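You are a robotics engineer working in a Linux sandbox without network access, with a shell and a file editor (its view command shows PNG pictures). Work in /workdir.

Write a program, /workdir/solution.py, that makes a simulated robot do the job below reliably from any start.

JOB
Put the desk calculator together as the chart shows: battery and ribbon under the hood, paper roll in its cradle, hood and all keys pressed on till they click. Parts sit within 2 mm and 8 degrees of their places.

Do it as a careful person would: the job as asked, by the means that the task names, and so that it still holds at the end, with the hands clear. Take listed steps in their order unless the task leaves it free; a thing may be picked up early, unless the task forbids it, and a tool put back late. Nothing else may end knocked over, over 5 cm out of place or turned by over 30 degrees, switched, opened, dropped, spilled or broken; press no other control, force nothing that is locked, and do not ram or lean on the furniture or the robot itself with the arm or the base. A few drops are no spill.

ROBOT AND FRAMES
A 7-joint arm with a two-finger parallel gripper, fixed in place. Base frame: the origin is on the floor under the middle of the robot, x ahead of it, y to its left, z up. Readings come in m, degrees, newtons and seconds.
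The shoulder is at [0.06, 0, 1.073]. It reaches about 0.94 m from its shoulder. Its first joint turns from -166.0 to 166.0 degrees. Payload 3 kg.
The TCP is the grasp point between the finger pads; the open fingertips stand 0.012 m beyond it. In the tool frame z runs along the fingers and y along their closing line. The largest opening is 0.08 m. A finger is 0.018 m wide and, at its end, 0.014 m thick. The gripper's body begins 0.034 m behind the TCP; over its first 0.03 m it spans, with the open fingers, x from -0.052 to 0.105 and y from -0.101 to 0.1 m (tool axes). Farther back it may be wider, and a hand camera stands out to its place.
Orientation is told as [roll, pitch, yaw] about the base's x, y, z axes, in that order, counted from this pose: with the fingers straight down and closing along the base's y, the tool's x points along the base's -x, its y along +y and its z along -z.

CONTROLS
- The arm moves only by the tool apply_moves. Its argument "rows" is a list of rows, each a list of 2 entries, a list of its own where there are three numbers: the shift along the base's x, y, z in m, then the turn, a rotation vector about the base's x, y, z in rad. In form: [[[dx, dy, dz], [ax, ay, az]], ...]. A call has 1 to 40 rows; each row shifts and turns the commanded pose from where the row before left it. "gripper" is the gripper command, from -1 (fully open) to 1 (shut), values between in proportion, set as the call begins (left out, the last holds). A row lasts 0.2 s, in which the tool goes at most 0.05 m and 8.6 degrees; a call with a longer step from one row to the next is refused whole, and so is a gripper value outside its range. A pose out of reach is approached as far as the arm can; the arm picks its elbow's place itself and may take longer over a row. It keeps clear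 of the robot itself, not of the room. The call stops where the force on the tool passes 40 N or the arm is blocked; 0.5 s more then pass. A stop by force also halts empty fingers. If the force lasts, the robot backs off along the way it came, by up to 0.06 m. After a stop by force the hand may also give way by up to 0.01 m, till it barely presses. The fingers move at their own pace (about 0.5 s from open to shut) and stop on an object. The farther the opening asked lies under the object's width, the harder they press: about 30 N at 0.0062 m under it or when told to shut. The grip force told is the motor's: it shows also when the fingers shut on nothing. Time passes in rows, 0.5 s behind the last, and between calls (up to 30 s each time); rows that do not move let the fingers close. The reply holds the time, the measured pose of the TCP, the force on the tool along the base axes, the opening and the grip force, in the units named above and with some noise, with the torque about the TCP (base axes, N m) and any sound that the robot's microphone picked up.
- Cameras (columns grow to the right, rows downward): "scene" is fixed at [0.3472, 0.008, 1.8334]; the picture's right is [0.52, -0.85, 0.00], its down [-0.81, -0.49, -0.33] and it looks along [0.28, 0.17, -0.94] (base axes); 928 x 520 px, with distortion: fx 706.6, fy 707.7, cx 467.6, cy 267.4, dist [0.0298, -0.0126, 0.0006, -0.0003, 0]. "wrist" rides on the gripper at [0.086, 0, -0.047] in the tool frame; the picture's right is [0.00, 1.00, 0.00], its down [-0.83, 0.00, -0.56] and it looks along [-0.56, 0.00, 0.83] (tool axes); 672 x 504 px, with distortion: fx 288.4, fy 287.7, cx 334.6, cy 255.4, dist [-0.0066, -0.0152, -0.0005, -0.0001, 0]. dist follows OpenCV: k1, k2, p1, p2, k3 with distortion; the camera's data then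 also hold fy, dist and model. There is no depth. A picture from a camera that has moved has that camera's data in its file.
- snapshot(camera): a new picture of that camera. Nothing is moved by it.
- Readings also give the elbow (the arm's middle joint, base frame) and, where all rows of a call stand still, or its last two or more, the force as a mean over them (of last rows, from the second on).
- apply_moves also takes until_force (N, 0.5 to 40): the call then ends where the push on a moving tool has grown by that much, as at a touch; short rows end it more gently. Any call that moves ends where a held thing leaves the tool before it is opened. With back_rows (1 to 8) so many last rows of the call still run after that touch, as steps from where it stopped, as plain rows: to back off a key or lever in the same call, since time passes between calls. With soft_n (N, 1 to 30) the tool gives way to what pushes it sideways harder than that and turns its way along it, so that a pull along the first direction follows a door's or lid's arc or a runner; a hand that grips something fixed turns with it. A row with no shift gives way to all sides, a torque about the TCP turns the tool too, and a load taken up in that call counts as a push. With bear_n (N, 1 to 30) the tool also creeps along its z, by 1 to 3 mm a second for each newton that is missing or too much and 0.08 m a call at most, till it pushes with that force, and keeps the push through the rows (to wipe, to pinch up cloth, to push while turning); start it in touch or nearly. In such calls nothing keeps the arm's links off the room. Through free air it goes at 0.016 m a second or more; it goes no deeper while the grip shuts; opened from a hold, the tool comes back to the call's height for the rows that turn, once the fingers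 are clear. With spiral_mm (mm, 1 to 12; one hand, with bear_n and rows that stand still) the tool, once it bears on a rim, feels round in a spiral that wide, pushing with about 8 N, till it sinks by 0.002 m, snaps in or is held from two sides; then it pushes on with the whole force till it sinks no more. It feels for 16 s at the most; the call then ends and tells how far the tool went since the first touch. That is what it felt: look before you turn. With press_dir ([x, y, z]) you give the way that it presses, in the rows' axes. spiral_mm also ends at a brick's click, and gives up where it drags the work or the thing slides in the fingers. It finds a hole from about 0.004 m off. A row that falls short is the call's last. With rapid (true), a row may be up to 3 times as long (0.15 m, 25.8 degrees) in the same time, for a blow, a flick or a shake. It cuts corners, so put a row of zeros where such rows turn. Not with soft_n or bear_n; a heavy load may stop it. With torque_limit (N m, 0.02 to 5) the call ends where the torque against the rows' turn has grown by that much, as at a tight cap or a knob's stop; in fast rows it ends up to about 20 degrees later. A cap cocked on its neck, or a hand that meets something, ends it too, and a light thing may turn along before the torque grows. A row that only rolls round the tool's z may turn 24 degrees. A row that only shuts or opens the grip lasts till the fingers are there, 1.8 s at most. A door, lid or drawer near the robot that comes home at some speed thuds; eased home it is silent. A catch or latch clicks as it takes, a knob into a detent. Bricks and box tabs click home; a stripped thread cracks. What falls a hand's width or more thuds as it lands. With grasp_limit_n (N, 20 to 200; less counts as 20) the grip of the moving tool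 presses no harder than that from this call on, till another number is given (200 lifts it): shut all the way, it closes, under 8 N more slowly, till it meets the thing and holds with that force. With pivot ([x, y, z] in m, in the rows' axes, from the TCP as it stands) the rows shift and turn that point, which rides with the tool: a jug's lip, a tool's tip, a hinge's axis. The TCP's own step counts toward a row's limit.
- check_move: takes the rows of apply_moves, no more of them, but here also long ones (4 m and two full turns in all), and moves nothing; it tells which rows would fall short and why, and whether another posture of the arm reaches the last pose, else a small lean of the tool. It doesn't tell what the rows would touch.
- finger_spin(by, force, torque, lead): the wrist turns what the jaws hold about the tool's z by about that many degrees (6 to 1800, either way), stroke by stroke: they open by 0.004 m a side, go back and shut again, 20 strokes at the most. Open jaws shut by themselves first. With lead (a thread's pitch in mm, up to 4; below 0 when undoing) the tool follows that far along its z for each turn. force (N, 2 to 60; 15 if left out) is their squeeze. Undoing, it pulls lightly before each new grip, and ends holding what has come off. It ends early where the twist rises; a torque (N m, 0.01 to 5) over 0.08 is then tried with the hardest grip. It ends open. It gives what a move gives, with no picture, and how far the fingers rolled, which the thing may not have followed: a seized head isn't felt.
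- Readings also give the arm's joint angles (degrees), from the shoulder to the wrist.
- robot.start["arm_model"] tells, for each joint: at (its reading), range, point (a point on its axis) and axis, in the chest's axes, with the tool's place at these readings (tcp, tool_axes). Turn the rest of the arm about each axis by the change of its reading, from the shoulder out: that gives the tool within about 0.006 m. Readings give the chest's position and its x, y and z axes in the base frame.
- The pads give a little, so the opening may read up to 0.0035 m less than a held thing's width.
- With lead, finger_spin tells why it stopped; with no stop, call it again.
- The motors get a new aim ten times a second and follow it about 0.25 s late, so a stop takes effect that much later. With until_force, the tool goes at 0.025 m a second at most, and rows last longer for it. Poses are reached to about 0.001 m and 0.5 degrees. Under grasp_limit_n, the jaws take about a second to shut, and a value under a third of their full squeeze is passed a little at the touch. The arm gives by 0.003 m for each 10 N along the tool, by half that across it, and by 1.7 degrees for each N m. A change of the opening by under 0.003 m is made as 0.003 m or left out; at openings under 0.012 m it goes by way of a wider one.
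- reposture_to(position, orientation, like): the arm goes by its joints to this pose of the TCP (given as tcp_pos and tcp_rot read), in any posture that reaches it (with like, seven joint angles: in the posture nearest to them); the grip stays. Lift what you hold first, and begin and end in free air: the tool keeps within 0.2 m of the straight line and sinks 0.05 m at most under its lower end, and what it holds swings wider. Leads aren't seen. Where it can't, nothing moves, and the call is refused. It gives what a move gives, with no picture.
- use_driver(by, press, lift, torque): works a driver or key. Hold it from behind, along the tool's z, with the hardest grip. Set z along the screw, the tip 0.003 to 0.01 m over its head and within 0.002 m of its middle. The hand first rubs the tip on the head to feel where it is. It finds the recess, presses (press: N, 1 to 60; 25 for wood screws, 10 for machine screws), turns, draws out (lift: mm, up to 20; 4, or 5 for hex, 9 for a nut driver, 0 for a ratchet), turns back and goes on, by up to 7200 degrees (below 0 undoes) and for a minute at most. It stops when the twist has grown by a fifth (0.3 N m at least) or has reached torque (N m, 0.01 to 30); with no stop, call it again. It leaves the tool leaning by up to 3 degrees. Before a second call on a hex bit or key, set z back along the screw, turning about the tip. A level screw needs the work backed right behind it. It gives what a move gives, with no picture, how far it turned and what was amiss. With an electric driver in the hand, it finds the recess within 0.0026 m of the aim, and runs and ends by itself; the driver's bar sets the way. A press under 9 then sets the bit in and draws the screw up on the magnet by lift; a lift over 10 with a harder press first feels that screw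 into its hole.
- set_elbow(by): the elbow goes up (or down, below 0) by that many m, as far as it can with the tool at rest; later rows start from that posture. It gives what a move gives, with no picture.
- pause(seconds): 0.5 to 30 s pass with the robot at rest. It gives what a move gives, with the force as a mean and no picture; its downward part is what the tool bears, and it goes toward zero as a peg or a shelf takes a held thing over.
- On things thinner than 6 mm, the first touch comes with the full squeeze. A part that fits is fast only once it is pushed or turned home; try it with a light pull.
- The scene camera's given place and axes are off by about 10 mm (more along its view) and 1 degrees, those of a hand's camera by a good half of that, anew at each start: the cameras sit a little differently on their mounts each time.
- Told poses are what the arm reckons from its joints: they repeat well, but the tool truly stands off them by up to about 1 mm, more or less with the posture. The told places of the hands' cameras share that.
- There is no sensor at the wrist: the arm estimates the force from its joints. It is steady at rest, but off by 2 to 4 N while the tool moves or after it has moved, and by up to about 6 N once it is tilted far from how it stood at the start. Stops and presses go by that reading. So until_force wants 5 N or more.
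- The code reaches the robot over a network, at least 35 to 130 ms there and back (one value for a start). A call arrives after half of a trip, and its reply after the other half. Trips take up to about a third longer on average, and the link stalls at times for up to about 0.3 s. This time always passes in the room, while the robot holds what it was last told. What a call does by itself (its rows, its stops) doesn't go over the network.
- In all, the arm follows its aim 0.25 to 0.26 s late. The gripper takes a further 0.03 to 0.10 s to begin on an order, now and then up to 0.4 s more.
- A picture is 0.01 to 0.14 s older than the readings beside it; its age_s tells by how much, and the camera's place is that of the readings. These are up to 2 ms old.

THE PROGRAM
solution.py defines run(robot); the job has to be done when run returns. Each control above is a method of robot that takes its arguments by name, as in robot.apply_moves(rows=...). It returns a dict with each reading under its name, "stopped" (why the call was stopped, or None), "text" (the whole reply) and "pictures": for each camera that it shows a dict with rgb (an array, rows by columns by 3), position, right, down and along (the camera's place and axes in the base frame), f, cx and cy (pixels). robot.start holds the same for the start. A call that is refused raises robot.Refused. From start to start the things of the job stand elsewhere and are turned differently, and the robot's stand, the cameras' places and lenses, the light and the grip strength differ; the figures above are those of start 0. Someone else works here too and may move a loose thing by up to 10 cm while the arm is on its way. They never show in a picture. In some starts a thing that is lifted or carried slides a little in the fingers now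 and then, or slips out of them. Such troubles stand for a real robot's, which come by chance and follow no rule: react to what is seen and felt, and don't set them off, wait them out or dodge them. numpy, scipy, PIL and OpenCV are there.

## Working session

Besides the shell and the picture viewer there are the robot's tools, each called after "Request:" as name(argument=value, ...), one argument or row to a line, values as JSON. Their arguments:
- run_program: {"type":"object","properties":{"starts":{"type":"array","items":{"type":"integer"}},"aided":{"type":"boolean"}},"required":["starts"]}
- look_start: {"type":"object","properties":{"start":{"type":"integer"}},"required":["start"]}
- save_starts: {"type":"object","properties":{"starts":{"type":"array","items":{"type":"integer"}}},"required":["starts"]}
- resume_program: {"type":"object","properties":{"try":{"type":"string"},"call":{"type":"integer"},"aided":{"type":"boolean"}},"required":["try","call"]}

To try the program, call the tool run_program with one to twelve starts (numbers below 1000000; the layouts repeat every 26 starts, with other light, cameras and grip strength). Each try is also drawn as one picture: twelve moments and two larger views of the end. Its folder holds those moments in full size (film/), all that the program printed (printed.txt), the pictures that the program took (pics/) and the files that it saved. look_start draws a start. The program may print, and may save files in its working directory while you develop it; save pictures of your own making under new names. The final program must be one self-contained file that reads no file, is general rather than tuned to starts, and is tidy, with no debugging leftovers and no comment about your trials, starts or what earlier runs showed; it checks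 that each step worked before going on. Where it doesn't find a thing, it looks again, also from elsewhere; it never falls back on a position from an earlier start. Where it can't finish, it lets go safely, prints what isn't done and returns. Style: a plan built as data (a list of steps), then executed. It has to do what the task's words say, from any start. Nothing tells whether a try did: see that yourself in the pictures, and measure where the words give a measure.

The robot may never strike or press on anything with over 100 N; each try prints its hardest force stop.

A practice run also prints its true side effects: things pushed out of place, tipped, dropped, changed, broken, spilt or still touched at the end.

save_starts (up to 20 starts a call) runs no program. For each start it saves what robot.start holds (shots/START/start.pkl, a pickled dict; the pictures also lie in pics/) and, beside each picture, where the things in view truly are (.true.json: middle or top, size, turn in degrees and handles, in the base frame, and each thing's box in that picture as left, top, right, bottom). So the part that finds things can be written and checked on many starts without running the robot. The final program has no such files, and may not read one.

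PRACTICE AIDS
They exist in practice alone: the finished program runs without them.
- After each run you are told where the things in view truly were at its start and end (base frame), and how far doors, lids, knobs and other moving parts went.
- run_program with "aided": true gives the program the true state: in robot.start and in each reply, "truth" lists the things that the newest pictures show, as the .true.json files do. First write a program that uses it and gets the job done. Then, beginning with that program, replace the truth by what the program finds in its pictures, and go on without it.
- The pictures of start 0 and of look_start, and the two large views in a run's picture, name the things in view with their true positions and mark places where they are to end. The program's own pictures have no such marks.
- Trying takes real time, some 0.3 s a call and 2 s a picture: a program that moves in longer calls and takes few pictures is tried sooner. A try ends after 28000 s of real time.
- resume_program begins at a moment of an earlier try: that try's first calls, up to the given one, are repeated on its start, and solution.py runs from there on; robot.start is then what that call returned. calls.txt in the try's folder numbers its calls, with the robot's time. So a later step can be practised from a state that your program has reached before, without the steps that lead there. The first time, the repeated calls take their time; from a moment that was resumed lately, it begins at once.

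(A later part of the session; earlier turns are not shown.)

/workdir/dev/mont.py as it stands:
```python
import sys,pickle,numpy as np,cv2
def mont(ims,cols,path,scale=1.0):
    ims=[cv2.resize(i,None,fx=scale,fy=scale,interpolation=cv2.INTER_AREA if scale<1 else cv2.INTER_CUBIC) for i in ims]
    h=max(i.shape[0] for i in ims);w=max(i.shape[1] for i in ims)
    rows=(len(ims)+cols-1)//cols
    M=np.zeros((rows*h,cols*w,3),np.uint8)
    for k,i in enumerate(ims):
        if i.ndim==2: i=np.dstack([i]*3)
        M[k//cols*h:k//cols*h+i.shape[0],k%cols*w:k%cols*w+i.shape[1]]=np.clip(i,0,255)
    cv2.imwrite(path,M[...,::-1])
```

```bash
cd /workdir && cat src/45_strays.py src/50_arm.py
```

```text
# ---------------------------------------------------------------- finding a part that lies anyhow

CUBE_TURNS = [twist(np.r_[0, 0, 0, turn]) for turn in Rotation.create_group("O").as_rotvec()]
ANYHOW = np.array([0.01, 0.01, 0.01, 0.2, 0.2, 0.2])
DIRECTIONS = 8
FLAT = [FACES[3], FACES[1], FACES[0]]
LEANING = [*(way_up @ pose(**{axis: angle}) for way_up, axis in ((FACES[0], "roll"), (FACES[0], "pitch"), (FACES[1], "yaw"))
             for angle in (30, 60)), pose(pitch=35, roll=45)]


def edge_maps(picture):
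    """For each of several directions, how clearly an edge runs that way near each pixel."""
    image = blurred(picture.off_wood, 0.9)
    dx, dy = cv2.Sobel(image, -1, 1, 0) / 8, cv2.Sobel(image, -1, 0, 1) / 8
    across = np.array([np.linalg.norm(dy * np.cos(angle) - dx * np.sin(angle), axis=2)
                       for angle in np.arange(DIRECTIONS) * np.pi / DIRECTIONS], np.float32)
    ceiling = cv2.dilate(across.max(0), np.ones((5, 5))) + 1.5
    clearness = np.maximum(across - 1.2 * np.roll(across, DIRECTIONS // 2, 0), 0) / ceiling
    return np.array([blurred(cv2.dilate(layer, np.ones((3, 3))), 1.5) for layer in clearness])


@lru_cache(maxsize=None)
def edge_pieces(part):
    """Short pieces of a part's edges: their places from its middle, their spans, and the faces on either side."""
    hull, pieces = ConvexHull(part.hull), []
    normals = hull.equations[:, :3]
    for (face, corner), other in np.ndenumerate(hull.neighbors):
        if face < other and normals[face] @ normals[other] < 0.999:
            start, end = part.hull[np.delete(hull.simplices[face], corner)]
            count = int(8 * np.linalg.norm(end - start) / part.size.sum()) + 1
            first = start + part.rounding * unit(normals[face] + normals[other]) - part.middle[:3, 3]
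            pieces += [(first + (end - start) * (k + 0.5) / count, (end - start) / count, normals[face], normals[other])
                       for k in range(count)]
    return np.array(pieces).transpose(1, 0, 2)


def outline_scores(picture, maps, part, turn, middles):
    """How well the picture's edges follow the outline of the turned part, for many places of its middle."""
    places, spans, left, right = edge_pieces(part) @ turn[:3, :3].T
    to_eye = picture.eye - middles
    on_outline = (to_eye @ left.T > (places * left).sum(1)) != (to_eye @ right.T > (places * right).sum(1))
    which, piece = np.nonzero(on_outline)
    ends = [picture.project(middles[which] + (places + side * spans)[piece]) for side in (-0.5, 0.5)]
    run = ends[1] - ends[0]
    column, row = np.clip((ends[0] + ends[1]) / 2 + 0.5, 0, np.array(maps.shape[:0:-1]) - 1).astype(int).T
    direction = np.round(np.arctan2(run[:, 1], run[:, 0]) * DIRECTIONS / np.pi).astype(int) % DIRECTIONS
    length = np.hypot(*run.T)
    return np.bincount(which, maps[direction, row, column] * length) / np.bincount(which, length)


def sweep(pictures, part, ways_up, resting_places, covers):
    """The poses at which the part's outline fits the pictures best; resting_places gives middles for a height."""
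    maps, found = [edge_maps(picture) for picture in pictures], []
    kinds = {round(np.abs(way_up[2, :3]) @ part.size, 4): way_up for way_up in ways_up}
    for height, way_up in kinds.items():
        middles = resting_places(height)
        seen = np.array([picture.sees(middles + UP * height / 2, covers, 0)
                         & (np.linalg.norm(middles - picture.eye, axis=1) < 0.36) for picture in pictures])
        middles, seen = middles[seen.sum(0) > 1], seen[:, seen.sum(0) > 1]
        sides = np.abs(way_up[:2, :3]) @ part.size
        span = 360 if np.abs(way_up[2, :3]).max() < 0.99 else 180 if np.ptp(sides) > MM else 90
        for yaw in np.arange(0, span, np.clip(600 * MM / sides.sum(), 6, 15)):
            turn = pose(yaw=yaw) @ way_up
            total, count = np.full(len(middles), 0.3), np.ones(len(middles))
            for picture, own_maps, own in zip(pictures, maps, seen):
                own = own & (total / count > 0.27)
                total[own] += outline_scores(picture, own_maps, part, turn, middles[own])
                count[own] += 1
            scores = total / count
            found += [Sighting(part, pose(*middles[k]) @ turn @ inv(part.middle), scores[k]) for k in np.argsort(-scores)[:30]]
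    best = []
    for guess in sorted(found, key=lambda sighting: -sighting.score):
        rivals = [other for other in best if apart(other.frame @ part.middle, guess.frame @ part.middle) < part.size.min() / 2]
        if len(rivals) <= len(ways_up) // 2 and all(other.frame[2, :3] @ guess.frame[2, :3] < 0.99 for other in rivals):
            best.append(guess)
        if len(best) == 20:
            break
    return best


def fit_anyhow(pictures, part, frame, covers):
    """Fit a part in any attitude, and tell by its print which way round it lies."""
    views = best_views(pictures, part, frame, covers, 5)
    if len(views) < 2:
        return Sighting(part, frame, 0.0)
    frame, share = max((fit_part(views, part, frame, covers, ANYHOW, reaches, with_print=False)
                        for reaches in ((4, 2.5, 1.5), (8, 5, 2.5, 1.5))), key=lambda fit: fit[1])
    options = [frame @ part.middle @ turn @ inv(part.middle) for turn in CUBE_TURNS
               if np.allclose(np.abs(turn[:3, :3]) @ part.size, part.size)]

    def merit(option):
        if not part.printed:
            return option[2, 2]
        face = carry(option, part.face)
        facing = [view for view in views
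                  if unit(view.eye - face.mean(0)) @ option[:3, 2] > 0.25 and view.sees(face, covers).mean() > 0.7]
        return print_match(facing, part, option, covers) if facing else 0.45

    return Sighting(part, max(options, key=merit), share)

# ---------------------------------------------------------------- the arm

ROW_DECIMALS = 4  # the robot takes a row no finer than this


class Trouble(Exception):
    """A step did not go as planned."""


class Missing(Trouble):
    """A part is nowhere to be seen."""


def hand_at(point, yaw, pitch=0.0):
    """A tool pose with the fingers down, then leant about their closing line."""
    return pose(*point, yaw, pitch) @ FINGERS_DOWN


def lean_of(tool):
    """The rotation vector that tips the fingers from straight down to where they point."""
    return unit(np.cross(-UP, tool[:3, 2])) * np.arccos(np.clip(-tool[2, 2], -1, 1))


def heading(tool):
    return yaw_of(twist(np.r_[0, 0, 0, -lean_of(tool)]) @ tool)


def wrist_turn(tool):
    """The tool's heading counted from the arm's own direction, within the last joint's sweep."""
    return (heading(tool) - azimuth(tool[:3, 3]) + 135) % 360 - 135


def reachable(tool):
    """Whether the arm gets to a pose with its elbow up, its wrist bent down and travel left in its last joint."""
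    flange, fingers = carry(tool, [0, 0, -HAND_LENGTH]) - SHOULDER, tool[:3, 2]
    forearm = flange * [1, 1, 0]
    for _ in range(3):
        outward = unit(forearm - fingers * (forearm @ fingers))
        wrist = flange - WRIST_OFFSET * outward
        span, ahead = np.linalg.norm(wrist), unit(wrist * [1, 1, 0])
        droop = np.arccos(min((span ** 2 + FOREARM ** 2 - UPPER_ARM ** 2) / (2 * span * FOREARM), 1))
        slope = np.arcsin(wrist[2] / span) - droop - FOREARM_KINK
        forearm = ahead * np.cos(slope) + UP * np.sin(slope)
    bend = fingers @ (ahead * np.sin(slope) - UP * np.cos(slope))
    last_joint = (np.degrees(np.arctan2(-outward @ tool[:3, 1], -outward @ tool[:3, 0])) + 135) % 360 - 135
    return (0.22 < span < 0.712 and bend > 0.4 * abs(fingers @ np.cross(UP, ahead)) + 0.03
            and all(-105 < turn < 195 for turn in (last_joint, wrist_turn(tool))))


def way(start, goal, stride=0.04):
    """Tool poses on the straight line to the goal, turning the way that the wrist allows."""
    swing = (azimuth(goal[:3, 3]) - azimuth(start[:3, 3]) + 180) % 360 - 180
    turn = wrist_turn(goal) - wrist_turn(start) + swing
    first, last = np.r_[start[:3, 3], lean_of(start)], np.r_[goal[:3, 3], lean_of(goal)]
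    shift, tip = np.linalg.norm((last - first).reshape(2, 3), axis=1)
    count = int(max(shift / stride, np.hypot(turn, np.degrees(tip)) / 7.5)) + 1
    return [twist(first + (last - first) * s) @ hand_at((0, 0, 0), heading(start) + turn * s)
            for s in np.arange(1, count + 1) / count]


class Arm:
    """The robot's controls, in terms of tool poses; aim is the pose that the robot was last told.

    A touch shifts the robot's aim; doubt weighs what is not known of it against the scatter of a reached pose.
    """

    def __init__(self, robot):
        self.robot, self.state, self.mount, self.clicked = robot, robot.start, np.eye(4), False
        self.aim, self.doubt = self.tool, 1.0

    @property
    def tool(self):
        result = pose(*self.state["tcp_pos"])
        result[:3, :3] = Rotation.from_euler("xyz", self.state["tcp_rot"], degrees=True).as_matrix()
        return result @ FINGERS_DOWN

    @property
    def opening(self):
        return self.state["width"]

    @property
    def force(self):
        return np.array(self.state.get("mean force", self.state["force"]))

    def follow(self, path, opening=None, **options):
        """One call of the robot, with a row for each pose; gives why it was stopped, if it was."""
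        rows, told = [], self.aim
        for there in path:
            shift = np.round(there[:3, 3] - told[:3, 3], ROW_DECIMALS)
            turn = np.round(Rotation.from_matrix(there[:3, :3] @ told[:3, :3].T).as_rotvec(), ROW_DECIMALS)
            rows.append([shift.tolist(), turn.tolist()])
            told = pose(*shift + told[:3, 3]) @ twist(np.r_[0, 0, 0, turn]) @ pose(*-told[:3, 3]) @ told
        if opening is not None:
            options["gripper"] = float(np.clip(1 - 2 * opening / FULL_OPENING, -1, 1))
        try:
            self.state = self.robot.apply_moves(rows=rows, **options)
        except self.robot.Refused as refusal:
            raise Trouble(f"a move was refused: {refusal}")
        self.clicked |= any(sound in str(self.state.get("heard", "")) for sound in ("snap", "click"))
        stopped = self.state["stopped"]
        if not stopped:
            self.aim = told
        elif "row's line" in stopped:
            nearest = min(path, key=lambda there: np.linalg.norm(there[:3, 3] - self.tool[:3, 3]))
            self.aim, self.doubt = raised(nearest, self.tool[2, 3] - nearest[2, 3]), 2.0
        else:
            self.aim, self.doubt = self.tool, 1.0
        return stopped

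    def path(self, goals, stride):
        poses = [self.aim]
        for goal in goals:
            if np.abs(goal - poses[-1]).max() > 1e-4:
                poses += way(poses[-1], goal, stride)
        return poses[1:] or poses

    def move(self, *goals, opening=None, stride=0.04, settle=1):
        """Go through the poses in free air and come to rest."""
        start, path = self.aim, self.path(goals, stride)
        for _ in range(3):
            self.pass_through(path + path[-1:] * settle, opening)
            if np.linalg.norm(self.force) > 14:
                self.pass_through(self.path([start, *path][::-1][:4], stride))
                raise Trouble("the hand met something")
            error = untwist(inv(self.aim) @ self.tool)
            miss = np.linalg.norm(error[:3])
            if miss < 2.5 * MM:
                self.doubt /= 1 + self.doubt
                self.aim = self.aim @ twist(self.doubt * error)
                return
            self.pass_through([self.aim] * 2)
            self.aim, self.doubt = self.tool, 1.0
            if miss > 12 * MM:
                break
            path = self.path(goals[-1:], stride)
        raise Trouble("the arm fell short of a pose")

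    def pass_through(self, path, opening=None):
        for first in range(0, len(path), 40):
            stopped = self.follow(path[first:first + 40], opening)
            if stopped:
                raise Trouble(f"a move was stopped: {stopped}")

    def feel(self, goal, force=7.0, stride=3 * MM):
        """Go gently to the pose, or till something is touched; gives the height that is left."""
        path = self.path([goal], stride)[:39]
        self.follow(path + path[-1:], until_force=force)
        return self.tool[2, 3] - goal[2, 3]

    def feel_round(self):
        """Bear lightly on what is touched and circle till the held thing sinks in."""
        self.follow([self.aim] * 3, bear_n=6, spiral_mm=3)
        self.aim, self.doubt = self.tool, 1.0

    def bear_down(self, depth, side_force):
        """Push on by so much, yielding to what pushes the tool sideways."""
        path = self.path([pose(*side_force * 0.1 * MM, -depth) @ self.aim], 1.1 * MM)
        return self.follow(path + path[-1:] * 2)

    @property
    def askew(self):
        """Whether the elbow has wandered so far sideways that joints may run out of travel."""
        return abs(self.state["joint angles"][2]) > 30

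    def straighten(self):
        """Bring the elbow back over the shoulder, with the tool ending where it is."""
        like = [azimuth(self.aim[:3, 3]), 10, 0, self.state["joint angles"][3], 0, 55, -wrist_turn(self.aim)]
        try:
            self.state = self.robot.reposture_to(position=self.state["tcp_pos"], orientation=self.state["tcp_rot"],
                                                 like=[float(angle) for angle in like])
        except self.robot.Refused as refusal:
            raise Trouble(f"a change of posture was refused: {refusal}")
        self.aim, self.doubt = self.tool, 1.0

    def set_opening(self, opening):
        self.follow([self.aim], opening)

    def look(self):
        data = self.robot.snapshot(camera="wrist")["pictures"]["wrist"]
        hand = finger_boxes(self.opening + 1 * MM) + HAND_BODY[:1]
        return Picture(data, self.mount, [box.at(self.tool) for box in hand])

    def overview(self):
        return Picture(self.robot.snapshot(camera="scene")["pictures"]["scene"])
```

```bash
cd /workdir && cat src/60_desk.py src/80_plan.py
```

```text
# ---------------------------------------------------------------- what is where, and how the hand fits in

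GOOD_SCORE = 0.66
BODY_POINTS = np.concatenate([box.points(12 * MM) for box in HAND_BODY])


@lru_cache(maxsize=None)
def hand_points(opening_mm):
    return np.concatenate([BODY_POINTS] + [box.points(5 * MM) for box in finger_boxes(opening_mm * MM)])


def hand(tool, opening):
    """Points on the surface of the hand."""
    return carry(tool, hand_points(round(opening / MM)))


@dataclass
class Grip:
    """The tool's pose in a part's frame; a square grip leaves the part as it lay.

    Any grip serves to "move" the part, some also to "tip" it towards upright or to "seat" it.
    Only a grip round its middle seats it: held by one end, it would swing unfelt at the first touch.
    """
    tool: np.ndarray
    side: int
    depth: float
    cost: float
    square: bool
    purpose: str = "move"

    def width(self, part):
        points = carry(inv(self.tool), part.skin)
        return 2 * np.abs(points[(np.abs(points[:, 0]) < 11 * MM) & (points[:, 2] < FINGERTIP), 1]).max()


@lru_cache(maxsize=None)
def grips_of(part, face):
    """All the ways to take a part that lies on this face, the plainest first."""
    grips, (lying, size) = [], part.lying_on(face)
    for side, skew, pitch, roll, slide, shallow in product(
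            (0, 90, 180, 270), (0, -15, 15, -30, 30, 45), (0, -10, 10, -20, 20, -25, 25, -30, 30, -35, 35, -40, 40, -45, 45),
            (0, -10, 10, -18, 18), (0, -1, 1), (False, True)):
        axis = side // 90 % 2
        depth = part.least_depth if shallow else min(0.45 * size[2], 16 * MM) if face else part.depths[axis]
        length, across = size[axis], size[1 - axis]
        if across < FULL_OPENING - 10 * MM and depth < size[2]:
            tool = (inv(lying) @ pose(yaw=side) @ pose(slide * 0.25 * length, 0, size[2] - depth / 2, skew, pitch, roll)
                    @ FINGERS_DOWN @ pose(z=depth / 2 - FINGERTIP))
            cost = abs(pitch) + 1.5 * abs(skew) + 3 * abs(roll) + 25 * abs(slide) + 45 * shallow + across / (8 * MM)
            grip = Grip(tool, side, depth, cost, skew == roll == 0)
            if grip.square and face:
                held, rest = next(ways_down(part, tool, across + 12 * MM), (lying, lying))
                if tilt_of(rest) < tilt_of(lying) - 45:
                    grip.purpose, grip.cost = "tip", cost + 1.2 * tilt_and_turn(held, rest)
            elif grip.square and side % 180 in part.closings and not slide and not shallow:
                grip.purpose = "seat"
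            grips.append(grip)
    return sorted(grips, key=lambda grip: grip.cost)


@lru_cache(maxsize=None)
def attitudes(part):
    """Poses over the origin in which a part can be let go, each with the one that it falls to; the most upright first."""
    found = []
    for faces in ((0,), (1, 2, 3, 4), (5,)):
        for lean, face, axis in product(sorted(range(-50, 51, 5), key=abs), faces, (0, 1)):
            rest, size = part.lying_on(face)
            if (lean or axis) and abs(lean) < max(np.degrees(np.arctan2(size[axis], size[2])) - 15, 1):
                held = (pose(roll=lean) if axis else pose(pitch=lean)) @ rest
                found.append((raised(held, -carry(held, part.box.corners())[:, 2].min()), rest))
    return found


def ways_down(part, tool_on_part, opening):
    """The attitudes of a held part in which the opened hand stays over the desk."""
    return ((held, rest) for held, rest in attitudes(part)
            if (held @ tool_on_part)[2, 2] < -0.6 and hand(held @ tool_on_part, opening)[:, 2].min() > 1 * MM)


def nearest(boxes, points):
    return np.min([box.distance(points) for box in boxes], 0)


class Desk:
    """The places of the calculator, the chart and the parts."""

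    def __init__(self):
        self.calculator = self.chart = self.strewn = None
        self.lying, self.seated = {}, []
        self.setbacks = Counter()  # how often a part could not be taken from a side

    @property
    def level(self):
        return self.calculator[2, 3]

    def seat(self, part):
        return self.calculator @ part.seat

    def fitted(self):
        """The seated parts, in the calculator's frame."""
        return [part.box.at(part.seat) for part in self.seated]

    def fixtures(self):
        return [box.at(self.calculator) for box in (DECK, *DISPLAY, *self.fitted())] + [CHART.at(self.chart)]

    def holders(self):
        return [BAY.at(self.calculator), CRADLE.at(self.calculator)]

    def solids(self, without=None):
        return self.fixtures() + [part.box.at(frame) for part, frame in self.lying.items() if part is not without]

    def things(self, without=None):
        return self.solids(without) + self.holders()

    def stems(self):
        bare = [part for part in PARTS if isinstance(part, Key) and part not in self.seated]
        return [box.at(self.seat(key)) for key in bare for box in STEM]

    def clearance(self, points, without=None):
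        """How far the points stay from everything that stands on the desk, up to 3 cm."""
        least, low, high = 0.03, points.min(0), points.max(0)
        for box in self.things(without) + self.stems() + [CHART_BERTH.at(self.chart)]:
            corners = box.corners()
            if (corners.min(0) < high + least).all() and (corners.max(0) > low - least).all():
                near = points[points[:, 2] < corners[:, 2].max() + least]
                least = min(least, box.distance(near).min(initial=least))
        return least

    def notice(self, pictures, sought=None):
        """Update the loose parts from pictures, beginning with the one that is sought; gives those that were seen."""
        loose, covers = [part for part in PARTS if part not in self.seated], self.fixtures() + self.holders()
        proposals = [sighting for picture in pictures for sighting in propose(picture, loose, covers, self.level)]
        if sought in self.lying:
            proposals.append(Sighting(sought, self.lying[sought], 1.0))
        seen, tried = {}, []
        for guess in sorted(proposals, key=lambda sighting: -sighting.score):
            taken = any(part.box.at(found.frame).distance(raised(guess.frame, 5 * MM)[:3, 3]) < 5 * MM
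                        for part, found in seen.items())
            before = [frame for part, frame in tried if part is guess.part]
            if (guess.score < 0.72 or guess.part in seen or taken or len(before) >= 2 + len(pictures) // 3 + 2 * (guess.part is sought)
                    or any(apart(frame, guess.frame) < 4 * MM for frame in before)):
                continue
            tried.append((guess.part, guess.frame))
            found = examine(pictures, guess.part, guess.frame, covers)
            if found.part in loose and found.score > (seen[found.part].score if found.part in seen else GOOD_SCORE):
                seen[found.part] = found
        for part, found in seen.items():
            self.record(part, found.frame)
        return seen

    def resting_places(self, part, spots, height, slack):
        """Where the middle of a part that stands so high may be: on the desk, or within slack of what can bear it."""
        covered = spots[nearest(self.solids(part), spots) < slack]
        middles = np.concatenate([spots] + [covered + UP * floor for floor in np.arange(3.5, 68, 3) * MM]) + UP * height / 2
        room = nearest(self.solids(part), middles)
        support = np.min([room, nearest(self.stems() + self.holders(), middles)], 0)
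        borne = (support < height / 2 + slack) | (np.arange(len(middles)) < len(spots))
        return middles[borne & (room > part.size.min() / 2 - 2.5 * MM)]

    def hunt(self, pictures, part, middle, reach, ways_up=FLAT, slack=4 * MM):
        """Search round a point for a part by its outline alone, however it lies; gives sightings, the best first."""
        axis = np.arange(-reach, reach, max(2.5 * MM, part.size.min() / 7))
        spots, covers = grid(middle[0] + axis, middle[1] + axis, [self.level]), self.things(part)
        guesses = sweep(pictures, part, ways_up, lambda height: self.resting_places(part, spots, height, slack), covers)
        fits = [fit_anyhow(pictures, part, guess.frame, covers) for guess in guesses]
        found = []
        for fit in sorted(fits, key=lambda sighting: -sighting.score):
            if self.has_room(part, fit.frame) and \
                    all(apart(fit.frame @ part.middle, other.frame @ part.middle) > 10 * MM for other in found):
                found.append(fit)
        return found

    def has_room(self, part, frame):
        points = carry(frame, part.skin if part.rounding else part.hull)
        return min(points[:, 2].min() - self.level, nearest(self.solids(part), points).min()) > -3 * MM

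    def is_plain(self, frame):
        """Whether a part in this pose lies upright on the desk."""
        return tilt_of(frame) < 7 and abs(frame[2, 3] - self.level) < 3 * MM

    def is_on_seat(self, part):
        """Whether a part that is not yet counted as seated lies on its seat, the right way round."""
        if part not in self.lying:
            return False
        offset = inv(self.seat(part) @ part.middle) @ self.lying[part] @ part.middle
        aligned = offset.diagonal().min() if part.printed else abs(offset[0, 0])
        return np.linalg.norm(offset[:2, 3]) < 2.8 * MM and abs(offset[2, 3]) < 4 * MM and aligned > np.cos(np.radians(12))

    def record(self, part, frame):
        """Note where a part lies, and forget whatever was thought to lie there."""
        box = part.box.at(frame)
        self.lying = {other: place for other, place in self.lying.items()
                      if box.distance(raised(place, 5 * MM)[:3, 3]) > 2 * MM}
        self.lying[part] = frame

    def settle(self, part, planned, tolerance):
        """Whether a part still lies as was planned for; one without print is counted the same way round."""
        if not part.printed:
            self.lying[part] = min((self.lying[part] @ pose(yaw=turn) for turn in part.turns),
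                                   key=lambda frame: tilt_and_turn(frame, planned))
        return apart(self.lying[part], planned) < tolerance and tilt_and_turn(self.lying[part], planned) < 8

    def release_pose(self, part, tool_on_part, width):
        """The lowest pose of the tool over the seat at which the fingers can open, if there is one."""
        for turn in (0,) if part.printed else part.turns:
            tool = self.seat(part) @ pose(yaw=turn) @ tool_on_part
            if reachable(tool) and reachable(raised(tool, 0.04)):
                for height in np.arange(part.rest, part.let_go - 0.4 * MM, 0.5 * MM):
                    if self.clearance(hand(raised(tool, height), width + 6 * MM), part) > 0.6 * MM:
                        return raised(tool, height)
        return None

    def opening_for(self, part, frame, grip):
        """The opening with which the fingers pass the part and its neighbours, and the room that is left."""
        tool, width = frame @ grip.tool, grip.width(part)
        for opening in (width + 12 * MM, width + 6 * MM):
            points = hand(tool, opening)
            if opening > FULL_OPENING or points[:, 2].min() < self.level + 2 * MM:
                continue
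            room = self.clearance(points, part)
            if (room > (opening - width) / 3 or opening < width + 7 * MM) and \
                    part.box.at(frame).distance(carry(tool, BODY_POINTS)).min() > 2 * MM:
                return opening, room
        return None, -1.0

    def choose_grip(self, part, frame, purpose):
        """The plainest grip for a purpose that the arm reaches and that touches nothing else, with its opening."""
        best, best_cost = None, np.inf
        for grip in grips_of(part, face_of(frame)):
            if grip.cost >= best_cost:
                break
            tool = frame @ grip.tool
            if purpose not in ("move", grip.purpose) or not (reachable(tool) and reachable(raised(tool, 0.05))):
                continue
            opening, room = self.opening_for(part, frame, grip)
            if room < 1 * MM:
                continue
            cost = grip.cost + 4 * max(0, 5 - room / MM) + 25 * self.setbacks[part, grip.side]
            if purpose == "seat":
                release = self.release_pose(part, grip.tool, grip.width(part))
                if release is None:
                    continue
                cost += (release[2, 3] - (self.seat(part) @ grip.tool)[2, 3]) / MM
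            if cost < best_cost:
                best, best_cost = (grip, opening), cost
        return best

    def free_place(self, part, tool, tool_on_part, opening):
        """A pose among the strewn parts in which to let go of the held part, and the one that it then comes to."""
        corners = self.strewn.points
        spots = grid(*[np.arange(low, high, 0.015) for low, high in zip(corners.min(0), corners.max(0))])
        spots = spots[self.strewn.find_simplex(spots) >= 0]
        room = nearest(self.things(part), np.c_[spots, np.full(len(spots), self.level + 5 * MM)])
        far = np.linalg.norm(spots - SHOULDER[:2], axis=1)
        cost = np.linalg.norm(spots - tool[:2, 3], axis=1) + 4 * np.maximum(far - 0.74, 0) \
            + 6 * np.maximum(part.size[:2].max() / 2 + 0.03 - room, 0)
        for held, rest in islice(ways_down(part, tool_on_part, opening), 8):
            fallback = None
            for spot, turn in product(spots[np.argsort(cost)[:120]], (0, 30, -30, 60, -60, 90, -90, 135, -135, 180)):
                site = pose(*spot, self.level, heading(tool) - heading(held @ tool_on_part) + turn)
                goal = site @ held @ tool_on_part
                if reachable(goal) and reachable(raised(goal, 0.05)) and \
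                        self.clearance(np.r_[hand(goal, opening), carry(site @ held, part.skin)], part) > 6 * MM:
                    fallback = fallback or (site @ held, site @ rest)
                    if self.choose_grip(part, site @ rest, "tip" if face_of(rest) else "seat"):
                        return site @ held, site @ rest
            if fallback:
                return fallback
        raise Trouble(f"there is no room to put down the {part.name}")

    def route(self, start, goal, points, stride, without=None):
        """Poses from start to goal in one arch, as low as lets given points of the hand and its load pass everything."""
        line = way(start, goal, stride)
        lowest = []
        for tool in line[:-1]:
            lift = max(0, self.level + 10 * MM - carry(tool, points)[:, 2].min())
            while lift < 0.25 and self.clearance(carry(raised(tool, lift), points), without) < 9 * MM:
                lift += 6 * MM
            lowest.append(tool[2, 3] + lift if lift else self.level)
        line = [start, *line]
        heights = maximum_filter1d(np.r_[self.level, lowest, self.level], 3)
        heights = np.maximum(heights, [tool[2, 3] for tool in line])
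        heights = np.minimum(np.maximum.accumulate(heights), np.maximum.accumulate(heights[::-1])[::-1])
        return [raised(tool, height - tool[2, 3]) for tool, height in zip(line, heights)] + [goal]


# ---------------------------------------------------------------- the plan

ATTEMPTS, ROUNDS = 4, 2


@dataclass(frozen=True)
class Step:
    """A line of the plan; nothing after a vital step is begun till that has worked."""
    task: str
    action: object
    arguments: tuple = ()
    vital: bool = True


PLAN = [
    Step("find the calculator", Job.find_calculator),
    Step("measure how the hand's camera sits", Job.calibrate),
    Step("find the chart", Job.find_chart),
    Step("find the parts", Job.survey),
    *[Step(f"fit the {part.name}", Job.install, (part,), vital=not isinstance(part, Key)) for part in PARTS],
    Step("look the calculator over", Job.review),
]


def attempt(task, action, *arguments):
    """Run an action; gives the trouble that it met, if any."""
    try:
        action(*arguments)
    except (Trouble, ValueError, LookupError, cv2.error) as trouble:
        print(f"{task}: {trouble}")
        return trouble
    return None


def carry_out(step, job):
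    for _ in range(ATTEMPTS):
        trouble = attempt(step.task, step.action, job, *step.arguments)
        if trouble is None:
            return True
        if isinstance(attempt("get clear", job.recover) or trouble, Missing):
            break
    return False


def run(robot):
    job, waiting = Job(robot), list(PLAN)
    for _ in range(ROUNDS):
        for step in list(waiting):
            if carry_out(step, job):
                waiting.remove(step)
            elif step.vital:
                break
    attempt("withdraw", job.withdraw)
    print("Not done: " + "; ".join(step.task for step in waiting) if waiting else "The calculator is put together.")
```

```bash
cd /workdir && sed -n 1,230p src/70_job.py
```

```text
# ---------------------------------------------------------------- the steps

# The hand's turn, height, pitch and shift towards the robot in the views that tell how its camera sits.
CALIBRATION_VIEWS = [(0, 0.15, 0, 0), (-75, 0.14, 0, 0), (-30, 0.11, 0, 0), (0, 0.13, 20, 0.05),
                     (75, 0.14, 0, 0), (150, 0.15, 0, 0), (0, 0.12, -15, 0)]
# Where the hand stands to look over the desk, along and before the foot of the chart.
STATIONS = [(-0.42, -0.08), (-0.42, -0.2), (-0.28, -0.2), (-0.28, -0.08), (-0.1, -0.26),
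            (0.1, -0.2), (0.1, -0.08), (0.25, -0.08), (0.25, -0.2), (0.38, -0.2), (0.38, -0.08)]
LOOK_HEIGHT = 0.055    # of the hand over a part that it has just left
NEAR_ENOUGH = 1.1 * MM  # a part that is seen farther from its place is drawn there


def within_reach(point):
    """The nearest point at that height which the arm reaches with the fingers straight down."""
    offset, rise = point[:2] - SHOULDER[:2], point[2] + HAND_LENGTH - SHOULDER[2]
    radius = WRIST_OFFSET + np.sqrt(0.7 ** 2 - rise ** 2)
    return np.r_[SHOULDER[:2] + offset * min(1, radius / np.linalg.norm(offset)), point[2]]


def backed_off(frame, grip, gap):
    """The tool's pose with the fingertips so far over the upper face of a part that is to be gripped."""
    return frame @ pose(*FACES[face_of(frame)][2, :3] * (grip.depth + gap)) @ grip.tool


class Job:
    """The actions that the plan is made of."""

    def __init__(self, robot):
        self.arm, self.desk = Arm(robot), Desk()
        self.held = self.tool_on_part = None

    # ---- getting to know the desk

    def find_calculator(self):
        """Find the calculator in the scene picture, with the arm swung aside if it hides it, then from above."""
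        arm, desk = self.arm, self.desk
        for swing in (0, 25, -50):
            arm.move(pose(*SHOULDER, swing) @ pose(*-SHOULDER) @ arm.aim)
            scene = arm.overview()
            frame = spot_calculator(scene, np.array([0.3, 0.2, NOMINAL_DESK]), 0.7, 0.007, range(0, 360, 8))
            if frame is not None:
                desk.calculator, desk.chart = frame, spot_chart([scene], frame[:3, 3])[1]
                return self.relocate_calculator()
        raise Trouble("the calculator is not in the scene camera's view")

    def relocate_calculator(self):
        """Look from above for the calculator, round its last place."""
        desk, middle = self.desk, self.desk.calculator[:3, 3]
        for turn in (0, 155, 80):
            picture = self.view(carry(pose(*middle, azimuth(middle) + turn), [-0.03, 0, 0.25]), turn)
            spotted = spot_calculator(picture, middle, 0.18, 0.005, range(0, 360, 5), desk.fitted(), self.load())
            for guess in [desk.calculator] if spotted is None else [spotted, desk.calculator]:
                frame, share, _ = fit_calculator([picture], guess, desk.fitted(), self.load(), (16, 8, 4, 2))
                if share > 0.7:
                    desk.calculator = frame
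                    return
        raise Trouble("the calculator is not where it was thought to be")

    def calibrate(self):
        arm, desk, pictures, frames = self.arm, self.desk, [], []
        arm.mount = np.eye(4)
        self.relocate_calculator()
        bearing = azimuth(desk.calculator[:3, 3])
        for turn, height, pitch, back in CALIBRATION_VIEWS:
            above = pose(*carry(desk.calculator, [-0.02, -0.04, height]), bearing + turn)
            arm.move(hand_at(carry(above, [-back, 0, 0]), bearing + turn, pitch), settle=2)
            picture = arm.look()
            frame = spot_calculator(picture, desk.calculator[:3, 3], 0.04, 0.003, yaw_of(desk.calculator) + np.array([-2, 0, 2]))
            if frame is None:
                continue
            pictures.append(picture)
            frames.append(fit_calculator([picture], frame, reaches=(16, 8, 4, 2))[0])
            if len(pictures) >= 3:
                arm.mount, desk.calculator = fit_mount(pictures, frames, arm.mount)
                frames = [fit_calculator([view], desk.calculator)[0] for view in pictures]
        fits = [fit_calculator([view], desk.calculator) for view in pictures]
        if len(fits) < 5 or any(share < 0.7 or apart(frame, desk.calculator) > 1.2 * MM for frame, share, _ in fits):
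            raise Trouble("the views of the calculator do not agree")

    def find_chart(self):
        """Find exactly where the chart stands, from high over the calculator."""
        desk, middle = self.desk, self.desk.calculator[:3, 3]
        covers = [box.at(desk.calculator) for box in (DECK, *DISPLAY)]
        for ahead, height in ((0.04, 0.33), (-0.05, 0.3), (0.0, 0.38)):
            pictures = [self.view(carry(pose(*middle, azimuth(middle)), [ahead, side, height]), 0) for side in (-0.16, 0.0)]
            score, frame = spot_chart(pictures, middle, covers)
            if score > 0.7:
                desk.chart = frame
                return self.check_calculator(pictures[-1]) or self.relocate_calculator()
        raise Trouble("the chart could not be made out")

    def survey(self, wanted=None):
        """Look over the desk, from other sides too if parts are missing."""
        desk, pictures = self.desk, []
        missing, middle = [wanted] if wanted else PARTS, carry(desk.chart, [0, -0.15, 0])
        for turn, height in ((0, 0.17), (155, 0.14), (80, 0.14)):
            pictures += [self.view(carry(desk.chart, [x, y - (0.1 if turn else 0), height]), turn) for x, y in STATIONS]
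            desk.notice(pictures[-len(STATIONS):], wanted)
            missing = [part for part in missing if part not in desk.lying and not self.track_down(part, pictures, middle, 0.6)]
            if not missing:
                break
        if desk.strewn is None and len(desk.lying) > 3:
            desk.strewn = Delaunay([frame[:2, 3] for frame in desk.lying.values()])
        if desk.strewn is None:
            raise Trouble("the parts could not be found")
        if wanted in missing:
            raise Missing(f"the {wanted.name} could not be found")

    def check_calculator(self, picture):
        """Follow the calculator as the hand sees it from here; gives whether it is still about where it was."""
        desk = self.desk
        covers = self.load() + [part.box.at(frame) for part, frame in desk.lying.items()]
        for reaches in ((4, 2), (18, 9, 4, 2)):
            frame, share, hits = fit_calculator([picture], desk.calculator, desk.fitted(), covers, reaches)
            if share > 0.75:
                desk.calculator = frame if hits > 25 else desk.calculator
                return True
        return False

    def load(self):
        """The box of the held part, if there is one."""
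        return [self.held.box.at(self.arm.tool @ inv(self.tool_on_part))] if self.held else []

    # ---- handling

    def travel(self, goal, opening=None):
        arm, part = self.arm, self.held
        points = hand(np.eye(4), max(arm.opening, opening or 0))
        if part:
            points = np.r_[points, carry(inv(self.tool_on_part), part.skin)]
        stride = 0.025 if part else 0.04
        arm.move(*self.desk.route(arm.aim, goal, points, 0.8 * stride, part), opening=opening, stride=stride, settle=2)

    def view(self, point, turn):
        """A picture taken with the hand at a point, or as close over it as there is room."""
        point = within_reach(point)
        tool = hand_at(point, azimuth(point) + turn)
        while self.desk.clearance(hand(tool, FULL_OPENING)) < 0.02:
            tool = raised(tool, 0.02)
        if not self.held:
            self.keep_posture()
        self.travel(tool, None if self.held else FULL_OPENING)
        return self.arm.look()

    def rise(self, height):
        self.arm.move(raised(self.arm.aim, height))

    def keep_posture(self):
        """Straighten the arm, well clear of the desk, if it needs that."""
        if self.arm.askew:
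            bearing = azimuth(self.desk.calculator[:3, 3])
            self.travel(hand_at(carry(pose(*SHOULDER[:2], self.desk.level, bearing), [0.48, 0, 0.26]), bearing))
            self.arm.straighten()

    def find(self, part):
        """Look for a part round the place where it was last, then all over the desk."""
        desk, pictures = self.desk, []
        if part in desk.lying:
            last = desk.lying.pop(part)[:3, 3]
            for turn in (0, -80, 80, 160):
                pictures.append(self.view(np.r_[last[:2], desk.level + 0.17], turn))
                if part in desk.notice(pictures[-1:], part):
                    return
            if self.track_down(part, pictures, last, 0.17):
                return
        self.survey(part)

    def track_down(self, part, pictures, middle, reach):
        """Go to whatever has the part's outline in the pictures; gives whether one of these things is the part."""
        sightings = self.desk.hunt(pictures, part, middle, reach)[:3]
        return any(self.study(part, sighting.frame) for sighting in sightings if sighting.score > 0.4)

    def study(self, part, frame):
        """Look from close by and all round at where a part may lie, however it lies; gives whether it is there."""
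        desk, middle = self.desk, (frame @ part.middle)[:3, 3]
        desk.lying[part] = frame
        pictures = [self.view(carry(pose(*middle, azimuth(middle) + turn), [-0.02, 0, 0.1]), turn) for turn in (-90, 0, 90, 180)]
        del desk.lying[part]
        if part in desk.notice(pictures, part):
            return True
        found = desk.hunt(pictures, part, middle, 0.025, FLAT + LEANING, slack=np.inf)
        if not found or found[0].score < part.plainness:
            return False
        frame = found[0].frame
        desk.record(part, pose(*frame[:3, 3], yaw_of(frame)) if desk.is_plain(frame) else frame)
        return True

    def look_closer(self, part):
        """Study the part where it is thought to lie, and look for it if it is not there; gives whether it was."""
        last = self.desk.lying[part]
        there = self.study(part, last)
        if not there:
            self.desk.lying[part] = last
            self.find(part)
        return there

    def plan_grip(self, part):
        desk, frame = self.desk, self.desk.lying[part]
        purpose = "seat" if desk.is_plain(frame) else "tip" if face_of(frame) else "move"
        choice = desk.choose_grip(part, frame, purpose) or desk.choose_grip(part, frame, "move")
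        if choice is None:
            raise Trouble(f"the hand cannot get at the {part.name}")
        return choice

    def lookout(self, part, tool, opening):
        """A pose over the tool's from which the camera looks nearly straight down on what it is to grip."""
        overhang = carry(inv(tool) @ self.desk.lying[part], part.hull)[:, 0].max()
        for ahead in np.array([1.0, 0.5]) * min(0.06, 0.08 - overhang):
            above = pose(*-ahead * unit(tool[:2, 0]), 0.1) @ tool
            if reachable(above) and self.desk.clearance(hand(above, opening)) > 0.02 and tilt_of(tool @ FINGERS_DOWN) < 25:
                return above
        return raised(tool, 0.1)

    def close_in(self, part):
        """Look at an upright part from high and from low; gives the grip if it lies as was thought."""
        arm, desk, planned = self.arm, self.desk, self.desk.lying[part]
        grip, opening = self.plan_grip(part)
        self.travel(self.lookout(part, planned @ grip.tool, opening), opening)
        high = arm.look()
        if part not in desk.notice([high], part):
            self.find(part)
            desk.setbacks[part, grip.side] += apart(desk.lying[part], planned) < 5 * MM
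        elif desk.settle(part, planned, 5 * MM):
            planned = desk.lying[part]
            self.travel(backed_off(planned, grip, 0.025))
            low = arm.look()
            found = examine([high, low], part, planned, desk.things(part))
            alone = examine([low], part, found.frame, desk.things(part))
            if found.score > GOOD_SCORE and found.part not in desk.seated and apart(alone.frame, found.frame) < 2 * MM:
```

```bash
cd /workdir && sed -n 231,470p src/70_job.py
```

```text
                desk.record(found.part, pose(*found.frame[:3, 3], yaw_of(found.frame)))
                if found.part is part and desk.settle(part, planned, 3 * MM):
                    return grip
            else:
                desk.setbacks[part, grip.side] += 1
                self.look_closer(part)
        return None

    def close_in_on_stray(self, part):
        """Study a part that has tipped or lies on something; gives the grip if it is still there as the hand comes."""
        desk = self.desk
        if self.look_closer(part) and not desk.is_plain(desk.lying[part]):
            planned = desk.lying[part]
            grip, opening = self.plan_grip(part)
            self.travel(backed_off(planned, grip, 0.025), opening)
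            frame, share = fit_part([self.arm.look()], part, planned, desk.things(part), ON_SEAT, with_print=False)
            if share > 0.7 * part.plainness and apart(frame, planned) < 3 * MM:
                return grip
            desk.setbacks[part, grip.side] += 1
        return None

    def approach(self, part):
        """Bring the open hand over the part; gives the grip."""
        for _ in range(6):
            self.keep_posture()
            if part not in self.desk.lying:
                self.find(part)
            grip = self.close_in(part) if self.desk.is_plain(self.desk.lying[part]) else self.close_in_on_stray(part)
            if grip:
                return grip
        raise Trouble(f"the {part.name} could not be made out")

    def pick(self, part):
        """Take a part; gives whether it can be seated as it is held."""
        arm, desk = self.arm, self.desk
        grip = self.approach(part)
        goal = desk.lying[part] @ grip.tool
        arm.move(backed_off(desk.lying[part], grip, 0.012), settle=0)
        if arm.feel(goal, stride=4 * MM) > 2 * MM:
            desk.setbacks[part, grip.side] += 1
            raise Trouble(f"the fingers met something beside the {part.name}")
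        arm.set_opening(0)
        if not (grip.width(part) if grip.square else part.size.min()) - 4 * MM < arm.opening < grip.width(part) + 4 * MM:
            arm.set_opening(grip.width(part) + 8 * MM)
            raise Trouble(f"the fingers missed the {part.name}")
        offset = (inv(arm.tool) @ goal)[:3, 3] * [1, 0, 1]
        self.held, self.tool_on_part, arm.clicked = part, grip.tool @ pose(*-offset), False
        return desk.is_plain(desk.lying.pop(part)) and grip.purpose == "seat" and \
            desk.release_pose(part, self.tool_on_part, arm.opening + 1 * MM) is not None

    def set_down(self):
        """Put the held part on a free spot of the desk, as upright as the hand can turn it."""
        arm, desk, part = self.arm, self.desk, self.held
        opening = min(arm.opening + 10 * MM, FULL_OPENING)
        place, rest = desk.free_place(part, arm.tool, self.tool_on_part, opening)
        goal = place @ self.tool_on_part
        self.travel(raised(goal, 0.012))
        arm.feel(raised(goal, -0.5 * MM), force=6, stride=2 * MM)
        self.let_go(opening, rest)
        self.rise(0.04)

    def let_go(self, opening, rest):
        self.arm.set_opening(opening)
        self.desk.record(self.held, rest)
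        self.held = None

    def check_hold(self, picture):
        """Make sure that the held part has not slid, and note where the camera sees it between the fingers."""
        part, tool = self.held, self.arm.tool
        expected, axes = tool @ inv(self.tool_on_part), np.abs(self.tool_on_part[:3, :3])
        leeway = np.r_[axes @ [1 * MM, 1 * MM, 3 * MM], axes @ [0.01, 0.1, 0.01]]
        frame, share = fit_part([picture], part, expected, leeway=leeway, reaches=(10, 5, 2))
        if share > 0.6:
            moved = (carry(frame, part.hull) - carry(expected, part.hull)) @ tool[:3, :3]
            rays = unit(carry(expected, part.hull) - picture.eye) @ tool[:3, :3]
            if np.linalg.norm(np.cross(moved, rays), axis=1).mean() > part.play:
                raise Trouble(f"the {part.name} slid in the fingers")
            sideways = moved.mean(0) - rays.mean(0) * moved[:, 2].mean() / rays[:, 2].mean()
            self.tool_on_part = self.tool_on_part @ pose(*-np.clip(sideways * [0.5, 1, 0], -1 * MM, 1 * MM))

    def height_over_seat(self):
        return (self.arm.tool @ inv(self.tool_on_part))[2, 3] - self.desk.seat(self.held)[2, 3]

    def insert(self, part):
        """Carry the part over its seat, let the seat guide it in, and let go."""
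        arm, desk = self.arm, self.desk
        width = arm.opening + 1 * MM
        release = inv(desk.calculator) @ desk.release_pose(part, self.tool_on_part, width) @ inv(self.tool_on_part)
        lift = part.entry + part.seat[2, 3] - release[2, 3]
        self.travel(raised(desk.calculator @ release @ self.tool_on_part, lift + 0.015))
        picture = arm.look()
        self.check_hold(picture)
        if not self.check_calculator(picture):
            self.relocate_calculator()
            self.travel(raised(desk.calculator @ release @ self.tool_on_part, lift + 0.015))
        goal = desk.calculator @ release @ self.tool_on_part
        arm.move(raised(goal, lift + 4 * MM), settle=0)
        if arm.feel(goal, force=8, stride=1.5 * MM) > 0.8 * MM and self.height_over_seat() > 3 * MM:
            arm.feel_round()
            arm.follow([raised(arm.aim, max(goal[2, 3] - arm.aim[2, 3], 0))] * 2)
        self.require_hold()
        if self.height_over_seat() > part.let_go + 0.3 * MM:
            raise Trouble(f"the {part.name} does not go in")
        self.let_go(width + 6 * MM, raised(desk.seat(part), part.rest))
        arm.move(raised(arm.aim, LOOK_HEIGHT), settle=2)

    def require_hold(self):
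        if self.arm.opening < self.held.size.min() - 4 * MM:
            raise Trouble(f"the {self.held.name} slipped out of the fingers")

    def seen_near_seat(self, part, pictures, height=0.0):
        """The pose in which the pictures show the part about its seat, the right way round, if they do."""
        covers = [other.box.at(self.desk.seat(other)) for other in self.desk.seated if other is not part]
        frame, share = fit_part(pictures, part, raised(self.desk.seat(part), height), covers, ON_SEAT)
        seen = print_match(pictures, part, frame, covers) > 0.5 if part.printed else share > 0.3
        return frame if seen else None

    def inspect(self, part):
        """Make sure that the part under the hand lies on its seat; gives how far off it is."""
        desk, picture = self.desk, self.arm.look()
        self.check_calculator(picture)
        frame = self.seen_near_seat(part, [picture], part.rest)
        if frame is not None:
            desk.record(part, frame)
        if frame is None or not desk.is_on_seat(part):
            self.look_closer(part)
        if not desk.is_on_seat(part):
            raise Trouble(f"the {part.name} is not on its seat")
        return apart(desk.lying[part], desk.seat(part))

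    def pressing_pose(self, part):
        """The pose of the shut hand on the seated part, turned no more than it must be."""
        point = carry(self.desk.seat(part), [0, 0, part.height + FINGERTIP])
        for turn in (0, 30, -30, 60, -60, 90, -90, 135, -135, 180):
            tool = hand_at(point, heading(self.arm.aim) + turn)
            if reachable(tool) and self.desk.clearance(carry(tool, BODY_POINTS)) > 4 * MM:
                return tool
        raise Trouble(f"there is no room to press the {part.name}")

    def trim(self, part):
        """Draw the part under the fingertips to where it belongs, as far as its seat gives it play."""
        arm, seat, frame = self.arm, self.desk.seat(part), self.desk.lying[part]
        shift, turn = (seat - frame)[:2, 3], (yaw_of(inv(frame) @ seat) + 90) % 180 - 90
        shift *= (not part.clicks and np.linalg.norm(shift) > NEAR_ENOUGH)
        turn *= abs(turn) > 2.5
        if shift.any() or turn:
            resting = raised(arm.aim, -2 * MM)
            arm.follow([resting] * 2 + [hand_at(resting[:3, 3] + [*shift, 0], heading(resting) + turn)] * 3)

    def press(self, part):
        """Push the part home with the shut fingers, till it clicks if it is one that does."""
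        arm, home = self.arm, self.pressing_pose(part)
        self.travel(raised(home, 11 * MM), opening=0)
        if arm.feel(raised(home, -2 * MM), force=6, stride=2 * MM) < 6 * MM:
            at_touch = arm.force
            self.trim(part)
            for _ in range(8):
                if arm.clicked or arm.force[2] > part.firmness - 3:
                    break
                arm.bear_down(np.clip((part.firmness - arm.force[2]) / 3, 1, 3) * MM, (arm.force - at_touch)[:2])
        is_home = arm.tool[2, 3] - home[2, 3] < 2 * MM and (arm.clicked or not part.clicks)
        arm.move(raised(arm.aim, LOOK_HEIGHT), settle=2)
        if not is_home:
            self.look_closer(part)
            raise Trouble(f"the {part.name} did not go home")

    def look_over(self):
        """Pictures of the calculator from two sides."""
        middle = carry(self.desk.calculator, [-0.01, -0.01, 0.17])
        pictures = [self.view(carry(pose(*middle, azimuth(middle)), [ahead, 0, 0]), turn)
                    for turn, ahead in ((0, 0.05), (150, -0.05))]
        self.check_calculator(pictures[-1])
        return pictures

    def take_for_seating(self, part):
        """Pick the part up, putting it down again in a better way for as long as it cannot be seated as it is held."""
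        for _ in range(5):
            if self.held:
                self.set_down()
            if self.pick(part):
                return
        raise Trouble(f"no grip was found from which the {part.name} can be seated")

    def install(self, part):
        desk = self.desk
        if not desk.is_on_seat(part):
            self.take_for_seating(part)
            self.insert(part)
            self.inspect(part)
        for _ in range(3 if part.firmness else 0):
            self.press(part)
            if part.clicks or self.inspect(part) < NEAR_ENOUGH:
                break
        desk.seated.append(part)
        del desk.lying[part]
        self.arm.clicked = False

    def review(self):
        pictures, wrong = self.look_over(), []
        for part in self.desk.seated:
            if not isinstance(part, (Battery, Ribbon)):
                frame, seat = self.seen_near_seat(part, pictures), self.desk.seat(part)
                if frame is None or apart(frame, seat) > 2 * MM or tilt_and_turn(frame, seat) > 8:
                    wrong.append(part.name)
        if wrong:
            raise Trouble("not seen in its place: " + ", ".join(wrong))

    def recover(self):
        """Get clear after trouble, with nothing in the hand."""
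        arm, desk = self.arm, self.desk
        if self.held and arm.opening < 5 * MM:
            desk.lying[self.held] = pose(*arm.tool[:2, 3], desk.level)
            lost, self.held = self.held, None
            self.find(lost)
        else:
            self.rise(0.03)
            if self.held:
                self.set_down()
            self.keep_posture()

    def withdraw(self):
        """Leave the hand open and clear; what it still holds is first lowered onto whatever is below."""
        arm = self.arm
        if self.held:
            for _ in range(4):
                if arm.feel(raised(arm.aim, -0.1), force=6) > 2 * MM:
                    break
            arm.set_opening(arm.opening + 8 * MM)
        self.rise(max(0, NOMINAL_DESK + 0.2 - arm.aim[2, 3]))
        arm.set_opening(FULL_OPENING)
```

```bash
cd /workdir && ls runs | tail -20; cat dev/lib.py; cat dev/t1.py; cat dev/v4.py; cat dev/v5.py; free -m; nproc
```

```text
026_start37
026_start38
026_start39
026_start40
026_start53
027_start33
027_start36
027_start40
028_start41
028_start42
028_start43
028_start44
028_start45
028_start46
028_start47
028_start48
028_start49
028_start50
028_start51
028_start52
import glob,sys,pickle,json,time
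sys.path.insert(0,'/workdir/dev')
for _f in sorted(glob.glob('/workdir/src/*.py')): exec(compile(open(_f).read(),_f,'exec'))
from mont import mont
def truth(i):
    T={}
    for c in ('scene','wrist'):
        for t in json.load(open(f'/workdir/shots/{i%26}/pics/000_{c}.true.json'))['things']: T[t['name']]=t
    return T
def tpose(t): return pose(*t['centre'][:2],t['foot_top_z'][0],t['yaw'])
def load(run,lazy=False):
    D=pickle.load(open(f'/workdir/runs/{run}/log.pkl','rb'))
    for e in D['log']:
        if 'jpg' in e: e['data']['rgb']=cv2.imdecode(e['jpg'],1)
        if lazy: continue
        e['pic']=Picture(e['data'],e.get('mount',D['mount']) if e['tag'] not in('first','cal','calibrate','find_calculator') else D['mount'],[b.at(e['tool']) for b in finger_boxes(e['opening']+MM)+HAND_BODY[:1]])
    return D
def rect(P,F,xr,yr,z,res,image=None):
    xs=np.arange(xr[0],xr[1]+1e-9,res); ys=np.arange(yr[1],yr[0]-1e-9,-res)
    X=carry(F,np.stack(np.broadcast_arrays(xs[None,:],ys[:,None],z),-1)*MM)
    uv=P.project(X).astype(np.float32)
    return cv2.remap(P.rgb if image is None else image,uv[...,0],uv[...,1],cv2.INTER_CUBIC)
NAMES={'battery':'block battery','ribbon':'ribbon cassette','roll':'calculator paper roll','hood':'hood','7':'seven keycap','8':'eight keycap','9':'nine keycap','C':'clear keycap','4':'four keycap','5':'five keycap','6':'six keycap','ST':'subtotal keycap','1':'one keycap','2':'two keycap','3':'three keycap','ADD':'add keycap','0':'zero keycap','00':'double'}
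def err(F,t,part):
    G=tpose(t)
    if part.name=='battery': G=G@pose(0,-0.00175)
    d=inv(G)@F
    return '(%.1f %.1f %.1f %.0f)'%(*d[:3,3]*1e3,yaw_of(d)) if np.linalg.norm(d[:3,3])<0.01 else 'far'
PART={p.name:p for p in PARTS}

def pic(e,mount=None): return Picture(e['data'],e['mount'] if mount is None else mount,[b.at(e['tool']) for b in finger_boxes(e['opening']+MM)+HAND_BODY[:1]])
def fp(F,ref=None):
    if F is None: return 'None'
    if ref is not None: F=inv(ref)@F
    r=Rotation.from_matrix(F[:3,:3]).as_euler('xyz',degrees=True)
    return '[%.2f %.2f %.2f | %.1f %.1f %.1f]'%(*F[:3,3]*1e3,*r)
exec(open('dev/lib.py').read())
D=load('026_start33',True); E=D['log'][101:105]; pics=[pic(e) for e in E]
d=Desk(); d.calculator=E[0]['calc']; d.chart=D['chart']; d.seated=[PART[n] for n in E[0]['seated']]
p=PART['5']; cov=d.things(p)
for roll in (-20,-35,-50,-65,-80):
  for y in (-20,-17):
    g=d.calculator@pose(-53*MM,y*MM,52*MM,0,0,roll)@inv(p.middle)
    t=time.time(); s=fit_anyhow(pics,p,g,cov); print(roll,y,'%.2f'%s.score,fp(s.frame@p.middle,d.calculator),d.has_room(p,s.frame),'%.1f'%(time.time()-t))
t=time.time(); r=d.hunt(pics,p,carry(d.seat(p),[0,0,0.007]),0.025,FLAT+LEANING,np.inf); print(time.time()-t,[('%.2f'%s.score,fp(s.frame@p.middle,d.calculator)) for s in r])
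# v4.py cols scale run:idx,idx ...
exec(open('dev/lib.py').read())
ims=[]
for a in sys.argv[3:]:
    run,idx=a.split(':'); D=load(run,True)
    for i in eval('['+idx+']'):
        im=D['log'][i]['data']['rgb'].copy(); cv2.putText(im,'%s %d %s'%(run[4:],i,D['log'][i]['tag'][-20:]),(5,20),0,0.7,(0,255,0),2); ims.append(im)
mont(ims,int(sys.argv[1]),'/tmp/a.png',float(sys.argv[2]))
# v5.py run idxs x y z(calc frame mm) half_px scale : crops round a point
exec(open('dev/lib.py').read())
ims=[]
for a in sys.argv[2:]:
    run,idx,xyz=a.split(':'); D=load(run,True)
    for i in eval('['+idx+']'):
        e=D['log'][i]; P=pic(e); u=P.project(carry(e['calc'],np.array(eval(xyz))*MM))
        im=cv2.getRectSubPix(e['data']['rgb'],(130,130),tuple(map(float,u))); im=cv2.resize(im,None,fx=3,fy=3,interpolation=cv2.INTER_CUBIC)
        cv2.putText(im,'%s %d'%(run[4:],i),(5,20),0,0.7,(0,255,0),2); ims.append(im)
mont(ims,int(sys.argv[1]),'/tmp/a.png',1)
               total        used        free      shared  buff/cache   available
Mem:            3984         372        3282          13         574        3612
Swap:              0           0           0
2
```

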